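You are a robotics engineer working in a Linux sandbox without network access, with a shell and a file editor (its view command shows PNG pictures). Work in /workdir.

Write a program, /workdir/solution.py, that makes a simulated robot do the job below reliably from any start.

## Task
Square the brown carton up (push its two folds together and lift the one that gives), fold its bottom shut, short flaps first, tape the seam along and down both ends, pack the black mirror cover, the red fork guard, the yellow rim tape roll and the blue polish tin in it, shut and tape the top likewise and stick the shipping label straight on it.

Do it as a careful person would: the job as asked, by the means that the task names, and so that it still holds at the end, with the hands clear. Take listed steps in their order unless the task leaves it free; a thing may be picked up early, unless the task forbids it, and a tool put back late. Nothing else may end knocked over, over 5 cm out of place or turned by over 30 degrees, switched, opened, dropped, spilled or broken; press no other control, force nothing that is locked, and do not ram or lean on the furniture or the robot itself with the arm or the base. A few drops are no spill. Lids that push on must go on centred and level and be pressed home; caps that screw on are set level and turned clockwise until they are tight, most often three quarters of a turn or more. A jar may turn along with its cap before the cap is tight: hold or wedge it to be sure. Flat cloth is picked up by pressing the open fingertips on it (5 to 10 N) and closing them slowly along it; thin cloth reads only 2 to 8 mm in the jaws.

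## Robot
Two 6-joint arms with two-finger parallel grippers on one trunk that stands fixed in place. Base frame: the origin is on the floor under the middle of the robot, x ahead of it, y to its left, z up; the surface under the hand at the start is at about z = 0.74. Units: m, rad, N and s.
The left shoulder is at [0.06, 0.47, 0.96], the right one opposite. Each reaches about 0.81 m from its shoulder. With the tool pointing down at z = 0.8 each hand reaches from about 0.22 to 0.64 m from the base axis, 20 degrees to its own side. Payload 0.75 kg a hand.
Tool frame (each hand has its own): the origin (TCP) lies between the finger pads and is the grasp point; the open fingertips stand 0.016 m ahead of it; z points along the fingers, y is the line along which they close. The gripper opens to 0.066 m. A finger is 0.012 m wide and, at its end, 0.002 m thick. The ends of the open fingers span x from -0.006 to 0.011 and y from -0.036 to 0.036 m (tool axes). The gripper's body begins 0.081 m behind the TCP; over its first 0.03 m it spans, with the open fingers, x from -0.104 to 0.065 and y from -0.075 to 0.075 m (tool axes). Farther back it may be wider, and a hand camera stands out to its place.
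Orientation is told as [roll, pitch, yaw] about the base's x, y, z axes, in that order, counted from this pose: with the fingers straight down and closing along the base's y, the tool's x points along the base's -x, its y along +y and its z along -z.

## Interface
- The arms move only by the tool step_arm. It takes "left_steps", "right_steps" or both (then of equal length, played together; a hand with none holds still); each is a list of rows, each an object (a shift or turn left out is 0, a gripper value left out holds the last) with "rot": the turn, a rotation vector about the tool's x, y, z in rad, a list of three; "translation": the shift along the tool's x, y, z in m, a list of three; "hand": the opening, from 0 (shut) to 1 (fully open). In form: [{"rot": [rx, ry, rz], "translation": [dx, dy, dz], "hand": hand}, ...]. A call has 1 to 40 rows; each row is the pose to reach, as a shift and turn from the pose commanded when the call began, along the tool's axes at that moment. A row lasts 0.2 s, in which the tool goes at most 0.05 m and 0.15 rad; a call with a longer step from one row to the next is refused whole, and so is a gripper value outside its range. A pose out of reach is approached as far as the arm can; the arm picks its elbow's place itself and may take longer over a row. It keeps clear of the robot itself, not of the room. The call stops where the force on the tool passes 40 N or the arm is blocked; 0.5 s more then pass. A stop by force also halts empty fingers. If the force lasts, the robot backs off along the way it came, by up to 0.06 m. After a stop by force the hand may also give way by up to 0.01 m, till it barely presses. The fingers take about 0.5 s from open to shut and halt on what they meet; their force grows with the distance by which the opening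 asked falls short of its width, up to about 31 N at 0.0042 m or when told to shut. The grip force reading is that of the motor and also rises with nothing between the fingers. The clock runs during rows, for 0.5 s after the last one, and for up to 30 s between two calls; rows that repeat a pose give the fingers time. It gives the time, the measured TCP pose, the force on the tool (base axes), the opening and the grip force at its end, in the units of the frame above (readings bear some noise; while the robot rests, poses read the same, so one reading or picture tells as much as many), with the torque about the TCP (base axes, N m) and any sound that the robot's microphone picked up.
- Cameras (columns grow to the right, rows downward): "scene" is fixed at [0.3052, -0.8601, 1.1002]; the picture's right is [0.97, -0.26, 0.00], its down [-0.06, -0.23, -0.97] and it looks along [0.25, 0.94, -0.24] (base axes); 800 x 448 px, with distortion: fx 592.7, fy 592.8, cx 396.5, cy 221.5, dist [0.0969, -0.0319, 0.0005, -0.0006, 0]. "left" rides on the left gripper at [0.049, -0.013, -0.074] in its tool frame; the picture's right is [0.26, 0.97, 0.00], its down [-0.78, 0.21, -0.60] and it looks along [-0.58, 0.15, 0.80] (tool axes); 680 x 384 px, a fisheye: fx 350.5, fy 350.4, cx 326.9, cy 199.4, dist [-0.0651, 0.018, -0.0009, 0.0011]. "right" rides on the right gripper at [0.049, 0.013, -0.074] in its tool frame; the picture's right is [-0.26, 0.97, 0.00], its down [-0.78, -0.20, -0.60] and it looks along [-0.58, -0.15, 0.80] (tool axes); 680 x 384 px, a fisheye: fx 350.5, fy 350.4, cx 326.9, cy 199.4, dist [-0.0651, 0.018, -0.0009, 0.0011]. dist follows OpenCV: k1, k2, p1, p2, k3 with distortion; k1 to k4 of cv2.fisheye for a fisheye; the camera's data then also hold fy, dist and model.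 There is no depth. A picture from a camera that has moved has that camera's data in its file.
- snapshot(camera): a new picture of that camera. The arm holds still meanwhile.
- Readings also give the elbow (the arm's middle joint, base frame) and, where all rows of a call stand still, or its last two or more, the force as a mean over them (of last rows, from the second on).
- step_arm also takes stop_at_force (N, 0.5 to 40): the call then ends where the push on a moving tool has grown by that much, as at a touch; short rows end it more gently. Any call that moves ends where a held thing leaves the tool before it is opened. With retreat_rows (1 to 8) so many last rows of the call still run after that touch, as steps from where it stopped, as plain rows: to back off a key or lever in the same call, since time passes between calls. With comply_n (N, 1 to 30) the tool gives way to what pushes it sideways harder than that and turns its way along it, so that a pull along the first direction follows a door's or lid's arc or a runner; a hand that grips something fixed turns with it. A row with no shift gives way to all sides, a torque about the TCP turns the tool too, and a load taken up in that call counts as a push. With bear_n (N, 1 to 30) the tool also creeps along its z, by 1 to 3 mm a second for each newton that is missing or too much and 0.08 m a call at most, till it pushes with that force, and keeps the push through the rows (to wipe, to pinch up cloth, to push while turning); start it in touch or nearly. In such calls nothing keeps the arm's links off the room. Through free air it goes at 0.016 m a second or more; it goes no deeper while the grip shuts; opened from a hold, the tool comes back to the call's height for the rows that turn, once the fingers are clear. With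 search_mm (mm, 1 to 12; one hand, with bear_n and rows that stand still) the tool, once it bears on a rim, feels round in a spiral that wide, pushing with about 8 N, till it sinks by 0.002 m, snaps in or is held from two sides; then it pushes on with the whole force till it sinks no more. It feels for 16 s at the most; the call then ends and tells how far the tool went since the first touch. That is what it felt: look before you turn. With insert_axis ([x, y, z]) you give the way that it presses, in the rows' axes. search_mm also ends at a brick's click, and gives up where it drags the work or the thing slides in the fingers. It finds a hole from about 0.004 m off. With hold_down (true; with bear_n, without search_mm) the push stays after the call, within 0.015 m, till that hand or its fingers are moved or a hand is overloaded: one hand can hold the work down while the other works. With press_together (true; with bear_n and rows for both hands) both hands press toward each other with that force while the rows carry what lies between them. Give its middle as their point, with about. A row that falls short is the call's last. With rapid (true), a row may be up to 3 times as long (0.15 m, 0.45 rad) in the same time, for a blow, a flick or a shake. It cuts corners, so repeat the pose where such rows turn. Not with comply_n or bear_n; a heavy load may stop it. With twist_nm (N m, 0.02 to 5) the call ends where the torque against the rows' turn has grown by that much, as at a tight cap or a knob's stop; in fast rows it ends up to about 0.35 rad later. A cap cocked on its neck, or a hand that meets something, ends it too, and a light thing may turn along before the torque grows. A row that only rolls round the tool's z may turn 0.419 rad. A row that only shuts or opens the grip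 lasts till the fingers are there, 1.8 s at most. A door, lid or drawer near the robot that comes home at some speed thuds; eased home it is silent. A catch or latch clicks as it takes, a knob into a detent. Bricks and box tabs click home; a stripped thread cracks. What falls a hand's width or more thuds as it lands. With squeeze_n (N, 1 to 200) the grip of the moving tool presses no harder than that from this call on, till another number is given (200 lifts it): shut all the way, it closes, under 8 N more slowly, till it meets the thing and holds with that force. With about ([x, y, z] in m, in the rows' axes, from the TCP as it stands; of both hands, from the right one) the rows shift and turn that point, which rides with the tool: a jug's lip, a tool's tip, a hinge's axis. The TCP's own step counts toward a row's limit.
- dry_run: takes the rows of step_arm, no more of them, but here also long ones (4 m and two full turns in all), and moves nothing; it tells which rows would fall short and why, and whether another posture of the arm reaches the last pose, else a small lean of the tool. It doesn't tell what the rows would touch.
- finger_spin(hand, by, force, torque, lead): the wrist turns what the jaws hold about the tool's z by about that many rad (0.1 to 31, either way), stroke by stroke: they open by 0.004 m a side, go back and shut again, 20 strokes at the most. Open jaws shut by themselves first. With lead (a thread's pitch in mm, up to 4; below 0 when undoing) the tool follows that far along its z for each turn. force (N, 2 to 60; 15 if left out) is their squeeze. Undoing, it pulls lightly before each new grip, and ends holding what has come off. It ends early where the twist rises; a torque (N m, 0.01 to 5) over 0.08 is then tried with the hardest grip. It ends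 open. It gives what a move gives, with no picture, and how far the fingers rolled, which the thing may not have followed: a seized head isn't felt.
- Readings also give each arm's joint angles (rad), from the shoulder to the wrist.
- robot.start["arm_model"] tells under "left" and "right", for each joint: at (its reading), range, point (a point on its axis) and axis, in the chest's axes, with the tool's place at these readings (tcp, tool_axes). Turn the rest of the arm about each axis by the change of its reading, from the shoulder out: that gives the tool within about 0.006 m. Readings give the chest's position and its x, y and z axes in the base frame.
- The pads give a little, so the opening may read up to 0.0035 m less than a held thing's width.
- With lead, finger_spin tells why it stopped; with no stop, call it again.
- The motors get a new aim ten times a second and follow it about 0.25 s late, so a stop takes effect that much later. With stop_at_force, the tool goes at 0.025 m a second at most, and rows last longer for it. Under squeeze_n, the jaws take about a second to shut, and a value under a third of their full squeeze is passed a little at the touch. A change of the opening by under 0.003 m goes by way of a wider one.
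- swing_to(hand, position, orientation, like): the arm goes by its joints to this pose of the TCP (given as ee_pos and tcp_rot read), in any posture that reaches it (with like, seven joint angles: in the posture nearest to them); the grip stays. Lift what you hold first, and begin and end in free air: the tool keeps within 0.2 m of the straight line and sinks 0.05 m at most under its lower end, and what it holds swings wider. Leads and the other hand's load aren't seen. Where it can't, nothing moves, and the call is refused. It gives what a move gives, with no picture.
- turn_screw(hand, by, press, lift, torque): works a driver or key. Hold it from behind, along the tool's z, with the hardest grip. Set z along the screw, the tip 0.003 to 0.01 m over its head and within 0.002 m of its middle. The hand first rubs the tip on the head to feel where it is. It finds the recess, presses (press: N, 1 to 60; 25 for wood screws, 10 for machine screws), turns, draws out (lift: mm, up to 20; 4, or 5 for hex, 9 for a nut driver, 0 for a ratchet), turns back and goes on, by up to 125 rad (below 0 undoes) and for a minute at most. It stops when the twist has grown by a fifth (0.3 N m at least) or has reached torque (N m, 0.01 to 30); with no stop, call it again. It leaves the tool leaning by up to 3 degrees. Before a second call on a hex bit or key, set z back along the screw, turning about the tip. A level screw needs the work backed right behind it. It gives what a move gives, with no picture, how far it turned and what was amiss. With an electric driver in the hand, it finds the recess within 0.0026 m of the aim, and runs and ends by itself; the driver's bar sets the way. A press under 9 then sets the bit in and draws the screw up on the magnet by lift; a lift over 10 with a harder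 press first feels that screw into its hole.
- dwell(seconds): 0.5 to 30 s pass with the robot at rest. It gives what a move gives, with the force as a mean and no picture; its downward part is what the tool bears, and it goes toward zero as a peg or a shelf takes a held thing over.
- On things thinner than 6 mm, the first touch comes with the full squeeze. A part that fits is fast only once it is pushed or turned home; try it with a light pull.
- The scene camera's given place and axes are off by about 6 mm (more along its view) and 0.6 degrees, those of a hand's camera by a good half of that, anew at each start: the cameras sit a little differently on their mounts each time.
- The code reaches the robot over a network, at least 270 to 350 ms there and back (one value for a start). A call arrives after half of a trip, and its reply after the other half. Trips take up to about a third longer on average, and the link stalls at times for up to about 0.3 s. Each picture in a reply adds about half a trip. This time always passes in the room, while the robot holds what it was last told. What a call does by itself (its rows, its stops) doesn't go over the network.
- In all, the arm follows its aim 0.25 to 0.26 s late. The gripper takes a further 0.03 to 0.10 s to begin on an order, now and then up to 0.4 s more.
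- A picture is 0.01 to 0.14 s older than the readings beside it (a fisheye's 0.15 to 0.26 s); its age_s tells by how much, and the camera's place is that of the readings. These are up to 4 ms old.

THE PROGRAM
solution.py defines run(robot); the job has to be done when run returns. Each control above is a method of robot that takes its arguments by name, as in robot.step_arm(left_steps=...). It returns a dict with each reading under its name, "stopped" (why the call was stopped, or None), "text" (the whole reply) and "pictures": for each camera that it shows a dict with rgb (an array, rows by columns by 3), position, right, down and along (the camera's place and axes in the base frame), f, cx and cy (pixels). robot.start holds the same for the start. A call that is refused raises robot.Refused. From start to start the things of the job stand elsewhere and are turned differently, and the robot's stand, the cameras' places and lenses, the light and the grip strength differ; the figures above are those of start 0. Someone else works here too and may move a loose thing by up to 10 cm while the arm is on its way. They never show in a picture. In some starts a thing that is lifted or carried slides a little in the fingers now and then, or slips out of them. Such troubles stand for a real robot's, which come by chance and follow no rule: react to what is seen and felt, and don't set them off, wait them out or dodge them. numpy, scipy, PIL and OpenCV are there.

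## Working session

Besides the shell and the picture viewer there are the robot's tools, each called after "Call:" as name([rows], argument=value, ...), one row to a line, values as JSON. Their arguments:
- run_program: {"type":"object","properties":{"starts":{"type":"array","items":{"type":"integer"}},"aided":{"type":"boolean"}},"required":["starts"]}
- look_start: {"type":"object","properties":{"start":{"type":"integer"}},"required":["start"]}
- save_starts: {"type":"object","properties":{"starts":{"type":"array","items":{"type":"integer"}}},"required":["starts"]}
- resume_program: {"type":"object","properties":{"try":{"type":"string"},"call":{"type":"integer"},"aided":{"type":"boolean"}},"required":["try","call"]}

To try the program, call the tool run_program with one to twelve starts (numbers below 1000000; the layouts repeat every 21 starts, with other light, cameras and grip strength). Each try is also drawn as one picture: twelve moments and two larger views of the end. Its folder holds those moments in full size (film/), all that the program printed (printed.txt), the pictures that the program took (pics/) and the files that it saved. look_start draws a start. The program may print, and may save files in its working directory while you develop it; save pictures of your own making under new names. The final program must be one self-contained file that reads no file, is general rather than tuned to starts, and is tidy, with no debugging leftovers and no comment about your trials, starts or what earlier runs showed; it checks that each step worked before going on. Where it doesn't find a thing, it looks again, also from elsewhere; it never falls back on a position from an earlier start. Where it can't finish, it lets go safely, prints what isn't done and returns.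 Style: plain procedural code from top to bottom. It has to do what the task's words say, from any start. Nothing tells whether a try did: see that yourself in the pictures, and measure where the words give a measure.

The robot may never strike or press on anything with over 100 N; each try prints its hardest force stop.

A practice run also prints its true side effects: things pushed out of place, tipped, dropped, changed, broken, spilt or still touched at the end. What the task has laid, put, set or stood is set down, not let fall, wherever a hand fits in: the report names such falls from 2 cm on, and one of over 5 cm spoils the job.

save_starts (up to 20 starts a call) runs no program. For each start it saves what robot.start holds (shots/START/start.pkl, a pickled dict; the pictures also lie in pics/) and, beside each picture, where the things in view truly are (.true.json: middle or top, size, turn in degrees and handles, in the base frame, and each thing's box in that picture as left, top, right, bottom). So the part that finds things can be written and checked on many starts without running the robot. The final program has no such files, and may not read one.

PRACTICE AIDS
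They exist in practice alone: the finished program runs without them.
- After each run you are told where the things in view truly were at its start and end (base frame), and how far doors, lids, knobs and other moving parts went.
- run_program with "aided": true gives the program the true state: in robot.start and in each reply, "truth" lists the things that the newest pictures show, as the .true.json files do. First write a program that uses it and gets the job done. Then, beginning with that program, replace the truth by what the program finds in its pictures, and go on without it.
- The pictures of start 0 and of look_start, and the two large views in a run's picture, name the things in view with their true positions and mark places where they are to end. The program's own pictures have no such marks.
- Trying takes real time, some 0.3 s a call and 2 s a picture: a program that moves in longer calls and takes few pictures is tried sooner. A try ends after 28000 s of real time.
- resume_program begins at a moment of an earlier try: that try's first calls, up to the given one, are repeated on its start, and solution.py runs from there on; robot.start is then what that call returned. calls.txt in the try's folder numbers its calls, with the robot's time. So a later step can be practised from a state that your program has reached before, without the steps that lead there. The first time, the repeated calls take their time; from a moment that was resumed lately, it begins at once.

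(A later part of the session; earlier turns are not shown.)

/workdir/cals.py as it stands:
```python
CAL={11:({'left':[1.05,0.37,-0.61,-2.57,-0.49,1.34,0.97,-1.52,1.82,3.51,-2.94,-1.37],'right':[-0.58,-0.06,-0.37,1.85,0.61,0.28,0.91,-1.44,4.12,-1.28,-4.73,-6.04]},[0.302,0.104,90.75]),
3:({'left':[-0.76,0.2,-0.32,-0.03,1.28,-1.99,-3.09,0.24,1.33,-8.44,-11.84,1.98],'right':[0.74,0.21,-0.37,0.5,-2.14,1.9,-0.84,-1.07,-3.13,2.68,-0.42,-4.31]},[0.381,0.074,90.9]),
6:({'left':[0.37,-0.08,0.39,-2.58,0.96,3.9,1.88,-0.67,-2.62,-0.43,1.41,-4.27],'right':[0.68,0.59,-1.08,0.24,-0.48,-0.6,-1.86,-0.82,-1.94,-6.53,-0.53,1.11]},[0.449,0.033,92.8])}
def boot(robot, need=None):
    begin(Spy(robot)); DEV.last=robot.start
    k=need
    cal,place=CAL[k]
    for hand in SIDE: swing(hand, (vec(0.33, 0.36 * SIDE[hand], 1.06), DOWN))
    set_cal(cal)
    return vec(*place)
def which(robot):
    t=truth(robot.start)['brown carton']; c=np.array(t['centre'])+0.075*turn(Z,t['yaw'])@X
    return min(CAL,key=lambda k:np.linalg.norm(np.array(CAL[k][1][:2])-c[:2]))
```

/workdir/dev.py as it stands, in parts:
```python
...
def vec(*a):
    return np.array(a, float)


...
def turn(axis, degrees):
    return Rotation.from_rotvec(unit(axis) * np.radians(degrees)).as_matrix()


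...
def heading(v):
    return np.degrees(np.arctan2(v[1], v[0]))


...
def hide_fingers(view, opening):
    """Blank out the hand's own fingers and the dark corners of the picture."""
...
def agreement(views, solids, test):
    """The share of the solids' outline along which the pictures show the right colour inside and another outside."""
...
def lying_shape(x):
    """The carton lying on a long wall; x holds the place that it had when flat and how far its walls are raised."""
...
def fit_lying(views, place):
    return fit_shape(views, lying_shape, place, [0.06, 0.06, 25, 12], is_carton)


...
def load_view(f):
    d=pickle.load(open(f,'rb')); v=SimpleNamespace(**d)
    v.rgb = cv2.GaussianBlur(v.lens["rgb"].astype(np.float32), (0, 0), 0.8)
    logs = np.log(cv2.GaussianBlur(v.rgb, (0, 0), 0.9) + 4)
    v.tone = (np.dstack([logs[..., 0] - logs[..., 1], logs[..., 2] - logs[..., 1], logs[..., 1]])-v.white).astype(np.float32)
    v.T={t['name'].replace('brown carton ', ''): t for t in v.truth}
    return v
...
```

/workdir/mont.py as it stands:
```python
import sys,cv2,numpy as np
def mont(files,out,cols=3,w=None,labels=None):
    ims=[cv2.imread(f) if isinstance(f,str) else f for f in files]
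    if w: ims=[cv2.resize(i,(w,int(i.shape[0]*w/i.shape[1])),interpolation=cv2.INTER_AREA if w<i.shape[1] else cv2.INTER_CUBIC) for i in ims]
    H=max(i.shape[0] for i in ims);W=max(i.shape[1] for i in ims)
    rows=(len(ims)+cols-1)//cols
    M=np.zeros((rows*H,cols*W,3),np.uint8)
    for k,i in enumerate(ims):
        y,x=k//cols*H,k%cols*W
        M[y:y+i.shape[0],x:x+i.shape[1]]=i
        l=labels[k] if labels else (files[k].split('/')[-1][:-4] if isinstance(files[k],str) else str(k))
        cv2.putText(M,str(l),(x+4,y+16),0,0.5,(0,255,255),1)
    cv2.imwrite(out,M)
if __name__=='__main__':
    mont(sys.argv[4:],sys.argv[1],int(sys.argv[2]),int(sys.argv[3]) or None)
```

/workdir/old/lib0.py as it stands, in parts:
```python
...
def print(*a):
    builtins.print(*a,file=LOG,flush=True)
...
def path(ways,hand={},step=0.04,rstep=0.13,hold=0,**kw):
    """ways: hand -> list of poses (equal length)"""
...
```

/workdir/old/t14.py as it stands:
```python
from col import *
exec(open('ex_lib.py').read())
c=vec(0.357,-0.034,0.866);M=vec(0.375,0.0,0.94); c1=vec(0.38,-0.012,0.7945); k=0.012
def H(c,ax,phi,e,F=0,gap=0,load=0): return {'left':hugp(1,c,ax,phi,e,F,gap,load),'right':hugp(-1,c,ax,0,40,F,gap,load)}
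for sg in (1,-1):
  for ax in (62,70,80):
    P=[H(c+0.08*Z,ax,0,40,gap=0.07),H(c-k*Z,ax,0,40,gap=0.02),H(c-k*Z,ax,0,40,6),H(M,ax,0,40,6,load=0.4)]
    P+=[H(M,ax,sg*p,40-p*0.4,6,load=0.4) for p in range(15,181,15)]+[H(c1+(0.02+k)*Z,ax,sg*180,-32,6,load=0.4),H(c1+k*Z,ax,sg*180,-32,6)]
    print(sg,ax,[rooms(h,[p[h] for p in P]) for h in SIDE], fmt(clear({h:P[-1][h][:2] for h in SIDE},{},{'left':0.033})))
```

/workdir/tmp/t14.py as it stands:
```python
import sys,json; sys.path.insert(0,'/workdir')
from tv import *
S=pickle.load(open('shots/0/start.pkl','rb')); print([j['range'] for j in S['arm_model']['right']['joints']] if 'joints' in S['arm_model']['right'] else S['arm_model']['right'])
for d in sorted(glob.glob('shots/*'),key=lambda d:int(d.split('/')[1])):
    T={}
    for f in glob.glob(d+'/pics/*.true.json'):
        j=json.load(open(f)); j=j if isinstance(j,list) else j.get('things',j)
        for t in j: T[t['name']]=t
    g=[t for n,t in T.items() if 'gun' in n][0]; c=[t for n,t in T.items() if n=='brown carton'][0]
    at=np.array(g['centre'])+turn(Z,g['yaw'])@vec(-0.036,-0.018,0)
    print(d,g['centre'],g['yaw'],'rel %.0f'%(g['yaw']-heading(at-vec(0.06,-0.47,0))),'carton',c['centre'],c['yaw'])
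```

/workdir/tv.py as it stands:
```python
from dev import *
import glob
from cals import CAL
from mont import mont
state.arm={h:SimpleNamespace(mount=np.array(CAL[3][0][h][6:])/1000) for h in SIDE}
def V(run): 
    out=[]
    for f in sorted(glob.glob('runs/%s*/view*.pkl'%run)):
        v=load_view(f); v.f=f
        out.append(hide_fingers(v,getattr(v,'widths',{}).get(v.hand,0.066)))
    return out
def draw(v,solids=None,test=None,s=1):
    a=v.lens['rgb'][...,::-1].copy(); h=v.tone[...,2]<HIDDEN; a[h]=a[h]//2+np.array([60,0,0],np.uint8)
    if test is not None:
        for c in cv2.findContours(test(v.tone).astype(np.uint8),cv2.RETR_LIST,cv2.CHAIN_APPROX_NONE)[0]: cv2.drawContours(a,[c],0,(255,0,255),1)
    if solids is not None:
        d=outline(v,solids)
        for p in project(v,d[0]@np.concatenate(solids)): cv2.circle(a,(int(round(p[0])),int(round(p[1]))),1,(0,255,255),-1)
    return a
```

```bash
cd /workdir && python3 - <<'P'
s=open('tmp/t14.py').read().split('\n')
s=[l for l in s if 'arm_model' not in l]
s='\n'.join(s).replace("    g=[t for n,t in T.items() if 'gun' in n][0];","    if not any('gun' in n for n in T): print(d,list(T)); continue\n    g=[t for n,t in T.items() if 'gun' in n][0];")
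open('tmp/t14.py','w').write(s)
P
python3 tmp/t14.py | cut -c1-200
```

```text
shots/0 ['brown carton', 'black mirror cover', 'brown carton inside', 'red fork guard', 'yellow rim tape roll', 'blue polish tin', 'shipping label', 'brown carton back bottom flap', 'brown carton fron
shots/1 ['black mirror cover', 'brown carton inside', 'red fork guard', 'yellow rim tape roll', 'blue polish tin', 'shipping label', 'brown carton back bottom flap', 'brown carton back wall', 'brown c
shots/2 ['brown carton', 'black mirror cover', 'brown carton inside', 'red fork guard', 'yellow rim tape roll', 'blue polish tin', 'shipping label', 'brown carton back bottom flap', 'brown carton fron
shots/3 ['brown carton', 'black mirror cover', 'brown carton inside', 'red fork guard', 'yellow rim tape roll', 'blue polish tin', 'shipping label', 'brown carton back bottom flap', 'brown carton righ
shots/4 ['brown carton', 'black mirror cover', 'brown carton inside', 'red fork guard', 'yellow rim tape roll', 'blue polish tin', 'shipping label', 'brown carton left wall', 'brown carton left bottom
shots/5 ['brown carton', 'black mirror cover', 'brown carton inside', 'red fork guard', 'yellow rim tape roll', 'blue polish tin', 'shipping label', 'brown carton left wall', 'brown carton left top fl
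shots/6 ['brown carton', 'black mirror cover', 'brown carton inside', 'red fork guard', 'yellow rim tape roll', 'blue polish tin', 'shipping label', 'brown carton back bottom flap', 'brown carton righ
shots/7 ['brown carton', 'black mirror cover', 'brown carton inside', 'red fork guard', 'yellow rim tape roll', 'blue polish tin', 'shipping label', 'brown carton back bottom flap', 'brown carton fron
shots/8 ['black mirror cover', 'brown carton inside', 'red fork guard', 'yellow rim tape roll', 'blue polish tin', 'shipping label', 'brown carton back bottom flap', 'brown carton right bottom flap', Traceback (most recent call last):
  File "/workdir/tmp/t14.py", line 9, in <module>
    g=[t for n,t in T.items() if 'gun' in n][0]; c=[t for n,t in T.items() if n=='brown carton'][0]
                                                   ~~~~~~~~~~~~~~~~~~~~~~~~~~~~~~~~~~~~~~~~~~~~~^^^
IndexError: list index out of range
```

```bash
cd /workdir && cat > tmp/t14.py <<'P'
import sys,json,re; sys.path.insert(0,'/workdir')
from tv import *
seen={}
for d in sorted(glob.glob('runs/*_start*')):
    s=int(d.split('start')[1].split('_')[0].split('-')[0])%21
    if s in seen: continue
    for f in sorted(glob.glob(d+'/view0[0-3]*.pkl')):
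        g=[t for t in pickle.load(open(f,'rb'))['truth'] if 'gun' in t['name']]
        if g: seen[s]=g[0]; break
for d in glob.glob('shots/*'):
    for f in glob.glob(d+'/pics/*.true.json'):
        for t in json.load(open(f))['things']:
            if 'gun' in t['name']: seen.setdefault(int(d.split('/')[1]),t)
for s,g in sorted(seen.items()):
    at=np.array(g['centre'])+turn(Z,g['yaw'])@vec(-0.036,-0.018,0)
    print(s,g['centre'],g['yaw'],'rel %.0f'%(g['yaw']-heading(at-vec(0.06,-0.47,0))))
P
python3 tmp/t14.py | cut -c1-200
```

```text
0 [0.512, -0.35, 0.769] 0.0 rel -14
1 [0.431, -0.354, 0.769] 13.0 rel -2
2 [0.428, -0.292, 0.769] 6.0 rel -19
3 [0.364, -0.271, 0.769] 10.0 rel -23
4 [0.414, -0.321, 0.769] 10.0 rel -11
5 [0.353, -0.297, 0.769] 14.0 rel -15
6 [0.45, -0.289, 0.769] -4.0 rel -29
7 [0.408, -0.331, 0.769] 14.0 rel -6
8 [0.438, -0.335, 0.769] -5.0 rel -24
9 [0.382, -0.307, 0.769] 25.0 rel 1
10 [0.356, -0.287, 0.769] 7.0 rel -24
11 [0.376, -0.252, 0.769] 6.0 rel -29
16 [0.409, -0.289, 0.769] 18.0 rel -7
18 [0.422, -0.297, 0.769] 1.0 rel -24
19 [0.426, -0.22, 0.769] 10.0 rel -24
```

```bash
cd /workdir && ./fl 063_start10 0 105 220 | head -60; python3 - <<'P'
import json,glob,numpy as np
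for s in range(20):
    for f in glob.glob('/workdir/shots/%d/pics/*.true.json'%s):
        t=[t for t in json.load(open(f))['things'] if t['name']=='brown carton']
        if t:
            t=t[0]; a=np.radians(t['yaw']); u=np.array([np.cos(a),np.sin(a)]); u*=np.sign(u[1]); c=np.array(t['centre'][:2])-0.075*u
            print(s,c.round(3),round(np.degrees(np.arctan2(u[1],u[0]))),'right',(c-0.179*u).round(3),'left',(c+0.179*u).round(3)); break
P
```

```text
 < #35 fit_arms = [ 0.281 0.015 88.496]
< #35 calibrate = [ 0.281 0.015 88.496] | carton [0.28 0.09 0.742] y-92.0 t0, LTF 0, LW 2
< #35 choose_places = ([ 0.36 0.02 90. ], [ 0.362 -0.02 158. ])
> #35 t63 square_up
 < #40 agreement = 0.906
 < #40 fit_lying = [ 0.284 0.017 89.465 1.485] | BBF 0, BW 178, carton [0.28 0.09 0.742] y-92.0 t0, FBF 0, LBF 0, LTF 0, LW 2, RBF 0, RTF 0, RW 2
 !! #41 ["right hand out of reach, approached as far as the arm can: row 6 (row 6: the arm would meet the robot's body; short by 0.005 m and 0.0 rad)"]
 ~ #41 False L e[0 0 0] F[-5 8 18] R e[0 0 0] F[1 1 1]
 ~ #45 True L e[ -3 -12 3] F[ 0 -2 1] R e[-1 10 4] F[ 0 -2 -4]
 < #45 give = 0.021
 < #46 push_folds = False
 < #53 agreement = 0.754
 < #53 fit_lying = [ 0.307 -0.002 90.23 1.728] | BBF 0, BTF 0, BW 178, carton [0.279 0.072 0.742] y-91.0 t0, FBF 0, FTF 0, LBF 0, LTF 0, LW 2
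 < #53 find_lying = [ 0.307 -0.002 90.23 2. ] | BBF 0, BTF 0, BW 178, carton [0.279 0.072 0.742] y-91.0 t0, FBF 0, FTF 0, LBF 0, LTF 0, LW 2
 < #58 agreement = 0.838
 < #58 fit_lying = [ 0.285 -0.001 90.979 1.34 ] | BTF 0, BW 178, carton [0.279 0.072 0.742] y-91.0 t0, LBF 0, LTF 0, LW 2, RBF 0, RTF 0, RW 2
 < #65 agreement = 0.714
 < #65 fit_lying = [ 0.304 -0.002 90.177 1.873] | BBF 0, BW 178, carton [0.279 0.072 0.742] y-91.0 t0, FBF 0, LBF 0, LTF 0, LW 2, RTF 0, RW 2
 < #65 find_lying = [ 0.304 -0.002 90.177 2. ] | BBF 0, BW 178, carton [0.279 0.072 0.742] y-91.0 t0, FBF 0, LBF 0, LTF 0, LW 2, RTF 0, RW 2
 < #70 agreement = 0.829
 < #70 fit_lying = [ 0.284 -0.001 90.995 1.274] | BTF 0, BW 178, carton [0.279 0.072 0.742] y-91.0 t0, LBF 0, LTF 0, LW 2, RBF 0, RTF 0, RW 2
 < #77 agreement = 0.725
 < #77 fit_lying = [ 0.304 -0.001 90.152 1.872] | BBF 0, BTF 0, BW 178, carton [0.279 0.072 0.742] y-91.0 t0, FBF 0, LBF 0, LTF 0, LW 2, RTF 0
 < #77 find_lying = [ 0.304 -0.001 90.152 2. ] | BBF 0, BTF 0, BW 178, carton [0.279 0.072 0.742] y-91.0 t0, FBF 0, LBF 0, LTF 0, LW 2, RTF 0
 < #82 agreement = 0.833
 < #82 fit_lying = [ 0.284 -0.001 90.783 1.396] | BTF 0, BW 178, carton [0.279 0.072 0.742] y-91.0 t0, LBF 0, LTF 0, LW 2, RBF 0, RTF 0, RW 2
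 < #89 agreement = 0.730
 < #89 fit_lying = [ 0.304 -0.002 90.155 1.839] | BBF 0, BTF 0, BW 178, carton [0.279 0.072 0.742] y-91.0 t0, FBF 0, FTF 0, LBF 0, LTF 0, LW 2
 < #89 find_lying = [ 0.304 -0.002 90.155 2. ] | BBF 0, BTF 0, BW 178, carton [0.279 0.072 0.742] y-91.0 t0, FBF 0, FTF 0, LBF 0, LTF 0, LW 2
 < #94 agreement = 0.833
 < #94 fit_lying = [ 0.284 -0.001 90.847 1.357] | BTF 0, BW 178, carton [0.279 0.072 0.742] y-91.0 t0, LBF 0, LTF 0, LW 2, RBF 0, RTF 0, RW 2
 < #101 agreement = 0.727
 < #101 fit_lying = [ 0.304 -0.002 90.184 1.762] | BBF 0, BTF 0, BW 178, carton [0.279 0.072 0.742] y-91.0 t0, FBF 0, LBF 0, LTF 0, LW 2, RW 2
 < #101 find_lying = [ 0.304 -0.002 90.184 2. ] | BBF 0, BTF 0, BW 178, carton [0.279 0.072 0.742] y-91.0 t0, FBF 0, LBF 0, LTF 0, LW 2, RW 2
> #101 t0 let_go
< #105 let_go = None
0 [0.45  0.057] 109 right [ 0.509 -0.112] left [0.392 0.226]
2 [0.464 0.004] 102 right [ 0.501 -0.171] left [0.426 0.179]
3 [0.38 0.07] 90 right [ 0.38  -0.109] left [0.38  0.249]
4 [0.43 0.02] 90 right [ 0.43  -0.159] left [0.43  0.199]
5 [0.313 0.018] 89 right [ 0.31  -0.161] left [0.316 0.197]
6 [0.45 0.03] 92 right [ 0.456 -0.149] left [0.443 0.209]
7 [ 0.38  -0.007] 87 right [ 0.371 -0.186] left [0.389 0.172]
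10 [0.277 0.015] 88 right [ 0.271 -0.164] left [0.284 0.194]
11 [0.3   0.105] 91 right [ 0.303 -0.074] left [0.297 0.284]
12 [0.428 0.012] 88 right [ 0.422 -0.167] left [0.435 0.191]
13 [0.368 0.058] 95 right [ 0.383 -0.12 ] left [0.352 0.237]
14 [0.395 0.036] 119 right [ 0.482 -0.12 ] left [0.309 0.193]
15 [0.318 0.043] 93 right [ 0.327 -0.136] left [0.309 0.222]
16 [0.346 0.019] 85 right [ 0.331 -0.159] left [0.362 0.198]
17 [0.401 0.045] 105 right [ 0.448 -0.128] left [0.355 0.217]
18 [0.366 0.034] 64 right [ 0.288 -0.127] left [0.445 0.194]
19 [0.459 0.049] 96 right [ 0.478 -0.129] left [0.44  0.227]
```

```bash
cd /workdir && cat > tmp/t15.py <<'P'
import sys; sys.path.insert(0,'/workdir')
from tv import *
run=sys.argv[1]; x=np.array(eval(sys.argv[2])); ns=[int(a) for a in sys.argv[3:]]
d=glob.glob('/workdir/runs/%s'%run)[0]
ims=[];vs=[]
for n in ns:
    vars(state).update(pickle.load(open(d+'/state_%d.pkl'%n,'rb')))
    v=load_view(d+'/view%03d.pkl'%n); v=hide_fingers(v,v.widths[v.hand]); vs.append(v)
    ims.append(draw(v,lying_shape(x),is_carton))
mont(ims,'/workdir/tmp/m.png',2)
for k in range(0,len(vs),2): print(fit_lying(vs[k:k+2],x),agreement(vs[k:k+2],lying_shape(x),is_carton))
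P
python3 tmp/t15.py 063_start10 "[0.28,-0.002,89,2]" 52 53 57 58
```

```text
[ 0.308 -0.001 90.23   1.73 ] 0.8561643835616438
[ 0.285 -0.001 90.957  1.352] 0.9417040358744395
```

View /workdir/tmp/m.png

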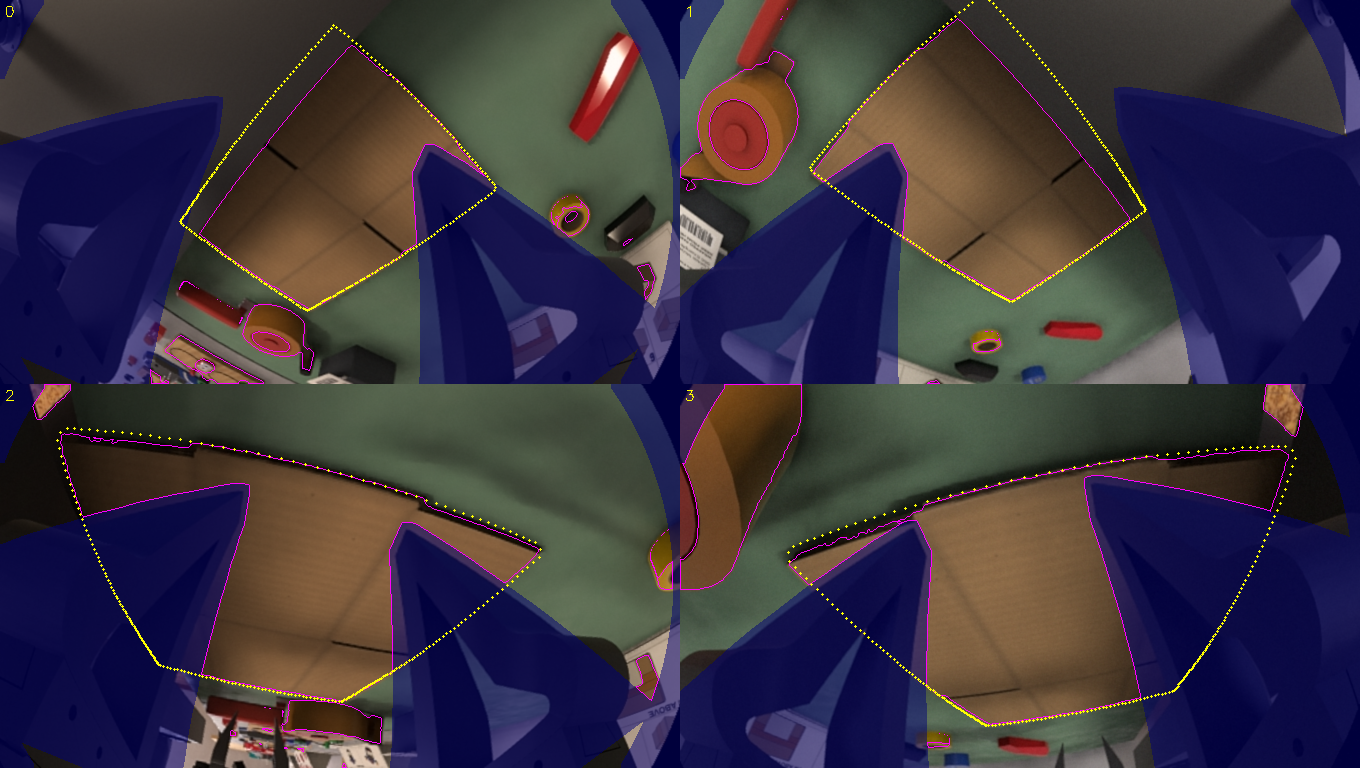

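```bash
cd /workdir && python3 - <<'P'
import cv2,numpy as np
a=cv2.imread('shots/10/pics/000_scene.png'); b=cv2.imread('shots/11/pics/000_scene.png')
f=lambda im: cv2.resize(np.clip(im[120:448,0:560].astype(float)*1.6,0,255).astype(np.uint8),None,fx=1.4,fy=1.4)
cv2.imwrite('tmp/m.png',np.hstack([f(a),f(b)]))
P
```

```text
(no output)
```

View /workdir/tmp/m.png

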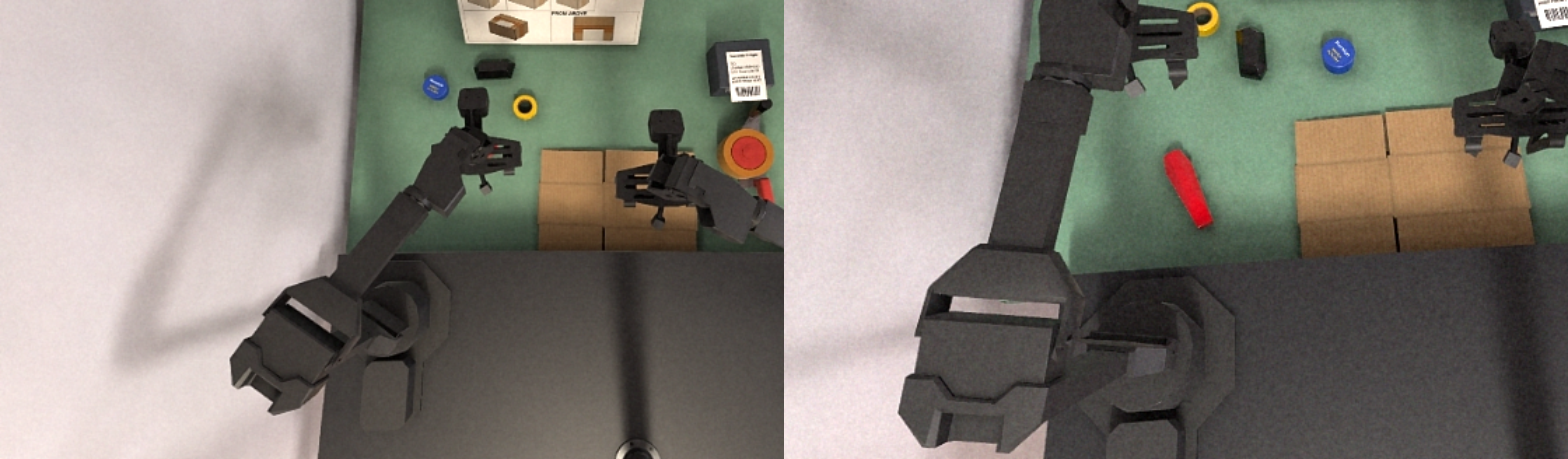

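```bash
cd /workdir && cat > tmp/t16.py <<'P'
import sys,glob,pickle,numpy as np,re
from multiprocessing import Pool
def one(d):
    last={}; out=[]
    fs=sorted(glob.glob(d+'/view*.pkl'))
    for f in fs:
        v=pickle.load(open(f,'rb'))
        for t in v['truth']:
            n=t['name']
            if 'centre' not in t or 'leaflet' in n or ('carton' in n and n!='brown carton'): continue
            c=np.array(t['centre']); k=n.split()[-1]
            if k in last and c[2]<0.83 and abs(c[2]-last[k][1][2])<0.002 and np.linalg.norm(c-last[k][1])>0.015:
                out.append('%s #%d-%d %s>%s y%d>%d'%(k,last[k][0],v['n'],last[k][1][:2],c[:2],last[k][2],t['yaw']))
            last[k]=(v['n'],c,t['yaw'])
    return d[5:]+' (%d) '%(int(fs[-1][-7:-4]) if fs else 0)+'; '.join(out)
for s in Pool(4).map(one,sorted(glob.glob('runs/%s'%sys.argv[1]))): print(s[:400])
P
python3 tmp/t16.py '05[4-9]*'; python3 tmp/t16.py '06*'
```

```text
multiprocessing.pool.RemoteTraceback: 
"""
Traceback (most recent call last):
  File "/workdir/tmp/t16.py", line 14, in one
    last[k]=(v['n'],c,t['yaw'])
                      ~^^^^^^^
KeyError: 'yaw'
"""

The above exception was the direct cause of the following exception:

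Traceback (most recent call last):
  File "/workdir/tmp/t16.py", line 16, in <module>
    for s in Pool(4).map(one,sorted(glob.glob('runs/%s'%sys.argv[1]))): print(s[:400])
             ~~~~~~~~~~~^^^^^^^^^^^^^^^^^^^^^^^^^^^^^^^^^^^^^^^^^^^^^^
KeyError: 'yaw'
multiprocessing.pool.RemoteTraceback: 
"""
Traceback (most recent call last):
  File "/workdir/tmp/t16.py", line 14, in one
    last[k]=(v['n'],c,t['yaw'])
                      ~^^^^^^^
KeyError: 'yaw'
"""

The above exception was the direct cause of the following exception:

Traceback (most recent call last):
  File "/workdir/tmp/t16.py", line 16, in <module>
    for s in Pool(4).map(one,sorted(glob.glob('runs/%s'%sys.argv[1]))): print(s[:400])
             ~~~~~~~~~~~^^^^^^^^^^^^^^^^^^^^^^^^^^^^^^^^^^^^^^^^^^^^^^
KeyError: 'yaw'
```

```bash
cd /workdir && sed -i "s/t\['yaw'\]/t.get('yaw',0)/g" tmp/t16.py; python3 tmp/t16.py '05[4-9]*'; python3 tmp/t16.py '06*'
```

```text
054_start3 (91) 
055_start0 (94) 
055_start11 (114) lamp #4-4 [ 0.391 -0.554]>[ 0.521 -0.554] y-90>-90; lamp #4-5 [ 0.521 -0.554]>[ 0.391 -0.554] y-90>-90; lamp #5-5 [ 0.391 -0.554]>[ 0.521 -0.554] y-90>-90; lamp #5-21 [ 0.521 -0.554]>[ 0.391 -0.554] y-90>-90
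055_start4 (170) 
055_start6 (172) 
056_start0 (118) 
056_start1 (62) 
056_start11 (113) lamp #4-4 [ 0.391 -0.554]>[ 0.521 -0.554] y-90>-90; lamp #4-5 [ 0.521 -0.554]>[ 0.391 -0.554] y-90>-90; lamp #5-5 [ 0.391 -0.554]>[ 0.521 -0.554] y-90>-90; lamp #5-21 [ 0.521 -0.554]>[ 0.391 -0.554] y-90>-90; carton #43-52 [0.299 0.18 ]>[0.3   0.163] y-89>-89
056_start16 (62) 
056_start5 (62) 
056_start9 (87) lamp #4-4 [ 0.391 -0.654]>[ 0.521 -0.654] y-90>-90; lamp #4-5 [ 0.521 -0.654]>[ 0.391 -0.654] y-90>-90; lamp #5-5 [ 0.391 -0.654]>[ 0.521 -0.654] y-90>-90; lamp #5-11 [ 0.521 -0.654]>[ 0.391 -0.654] y-90>-90; carton #43-62 [0.483 0.118]>[0.308 0.043] y-102>-84
057_start9 (37) 
058_start9 (3) 
059_start0 (86) 
059_start11 (384) lamp #4-4 [ 0.391 -0.554]>[ 0.521 -0.554] y-90>-90; lamp #4-5 [ 0.521 -0.554]>[ 0.391 -0.554] y-90>-90; lamp #5-5 [ 0.391 -0.554]>[ 0.521 -0.554] y-90>-90; lamp #5-21 [ 0.521 -0.554]>[ 0.391 -0.554] y-90>-90; lead #205-205 [ 0.325 -0.608]>[ 0.454 -0.608] y0>0; lead #205-208 [ 0.454 -0.608]>[ 0.325 -0.608] y0>0; lead #208-208 [ 0.325 -0.608]>[ 0.454 -0.608] y0>0; lead #208-220 [ 0
059_start4 (376) 
059_start9 (125) lamp #4-4 [ 0.391 -0.654]>[ 0.521 -0.654] y-90>-90; lamp #4-5 [ 0.521 -0.654]>[ 0.391 -0.654] y-90>-90; lamp #5-5 [ 0.391 -0.654]>[ 0.521 -0.654] y-90>-90; lamp #5-11 [ 0.521 -0.654]>[ 0.391 -0.654] y-90>-90
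060_start0 (96) 
060_start2 (125) carton #58-70 [0.453 0.066]>[0.456 0.05 ] y-76>-75; carton #94-106 [0.454 0.037]>[0.453 0.022] y-76>-77
060_start7 (91) 
060_start8 (90) 
061_start2 (14) 
062_start2 (0) 
063_start0 (476) lamp #390-438 [ 0.541 -0.654]>[ 0.671 -0.654] y-90>-90
063_start1 (274) gun #144-168 [ 0.431 -0.354]>[ 0.448 -0.357] y13>15; lamp #171-171 [ 0.441 -0.654]>[ 0.571 -0.654] y-90>-90; gun #171-195 [ 0.448 -0.357]>[ 0.406 -0.439] y15>15; lamp #171-210 [ 0.571 -0.654]>[ 0.441 -0.654] y-90>-90; gun #213-238 [ 0.406 -0.439]>[ 0.442 -0.359] y15>15; lamp #253-253 [ 0.441 -0.654]>[ 0.571 -0.654] y-90>-90
063_start10 (101) carton #40-52 [0.28 0.09]>[0.279 0.072] y-92>-91
063_start2 (294) 
063_start3 (468) roll #307-316 [0.571 0.298]>[0.551 0.333] y113>99; lamp #328-459 [ 0.391 -0.604]>[ 0.521 -0.604] y-90>-90; lamp #459-459 [ 0.521 -0.604]>[ 0.391 -0.604] y-90>-90; lead #307-459 [ 0.325 -0.658]>[ 0.454 -0.658] y0>0
063_start5 (307) 
063_start6 (434) cover #229-236 [0.383 0.372]>[0.354 0.414] y114>113
063_start9 (293) lamp #4-4 [ 0.391 -0.654]>[ 0.521 -0.654] y-90>-90; lamp #4-5 [ 0.521 -0.654]>[ 0.391 -0.654] y-90>-90; lamp #5-5 [ 0.391 -0.654]>[ 0.521 -0.654] y-90>-90; lamp #5-11 [ 0.521 -0.654]>[ 0.391 -0.654] y-90>-90; roll #34-39 [0.465 0.293]>[0.498 0.355] y30>32
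```

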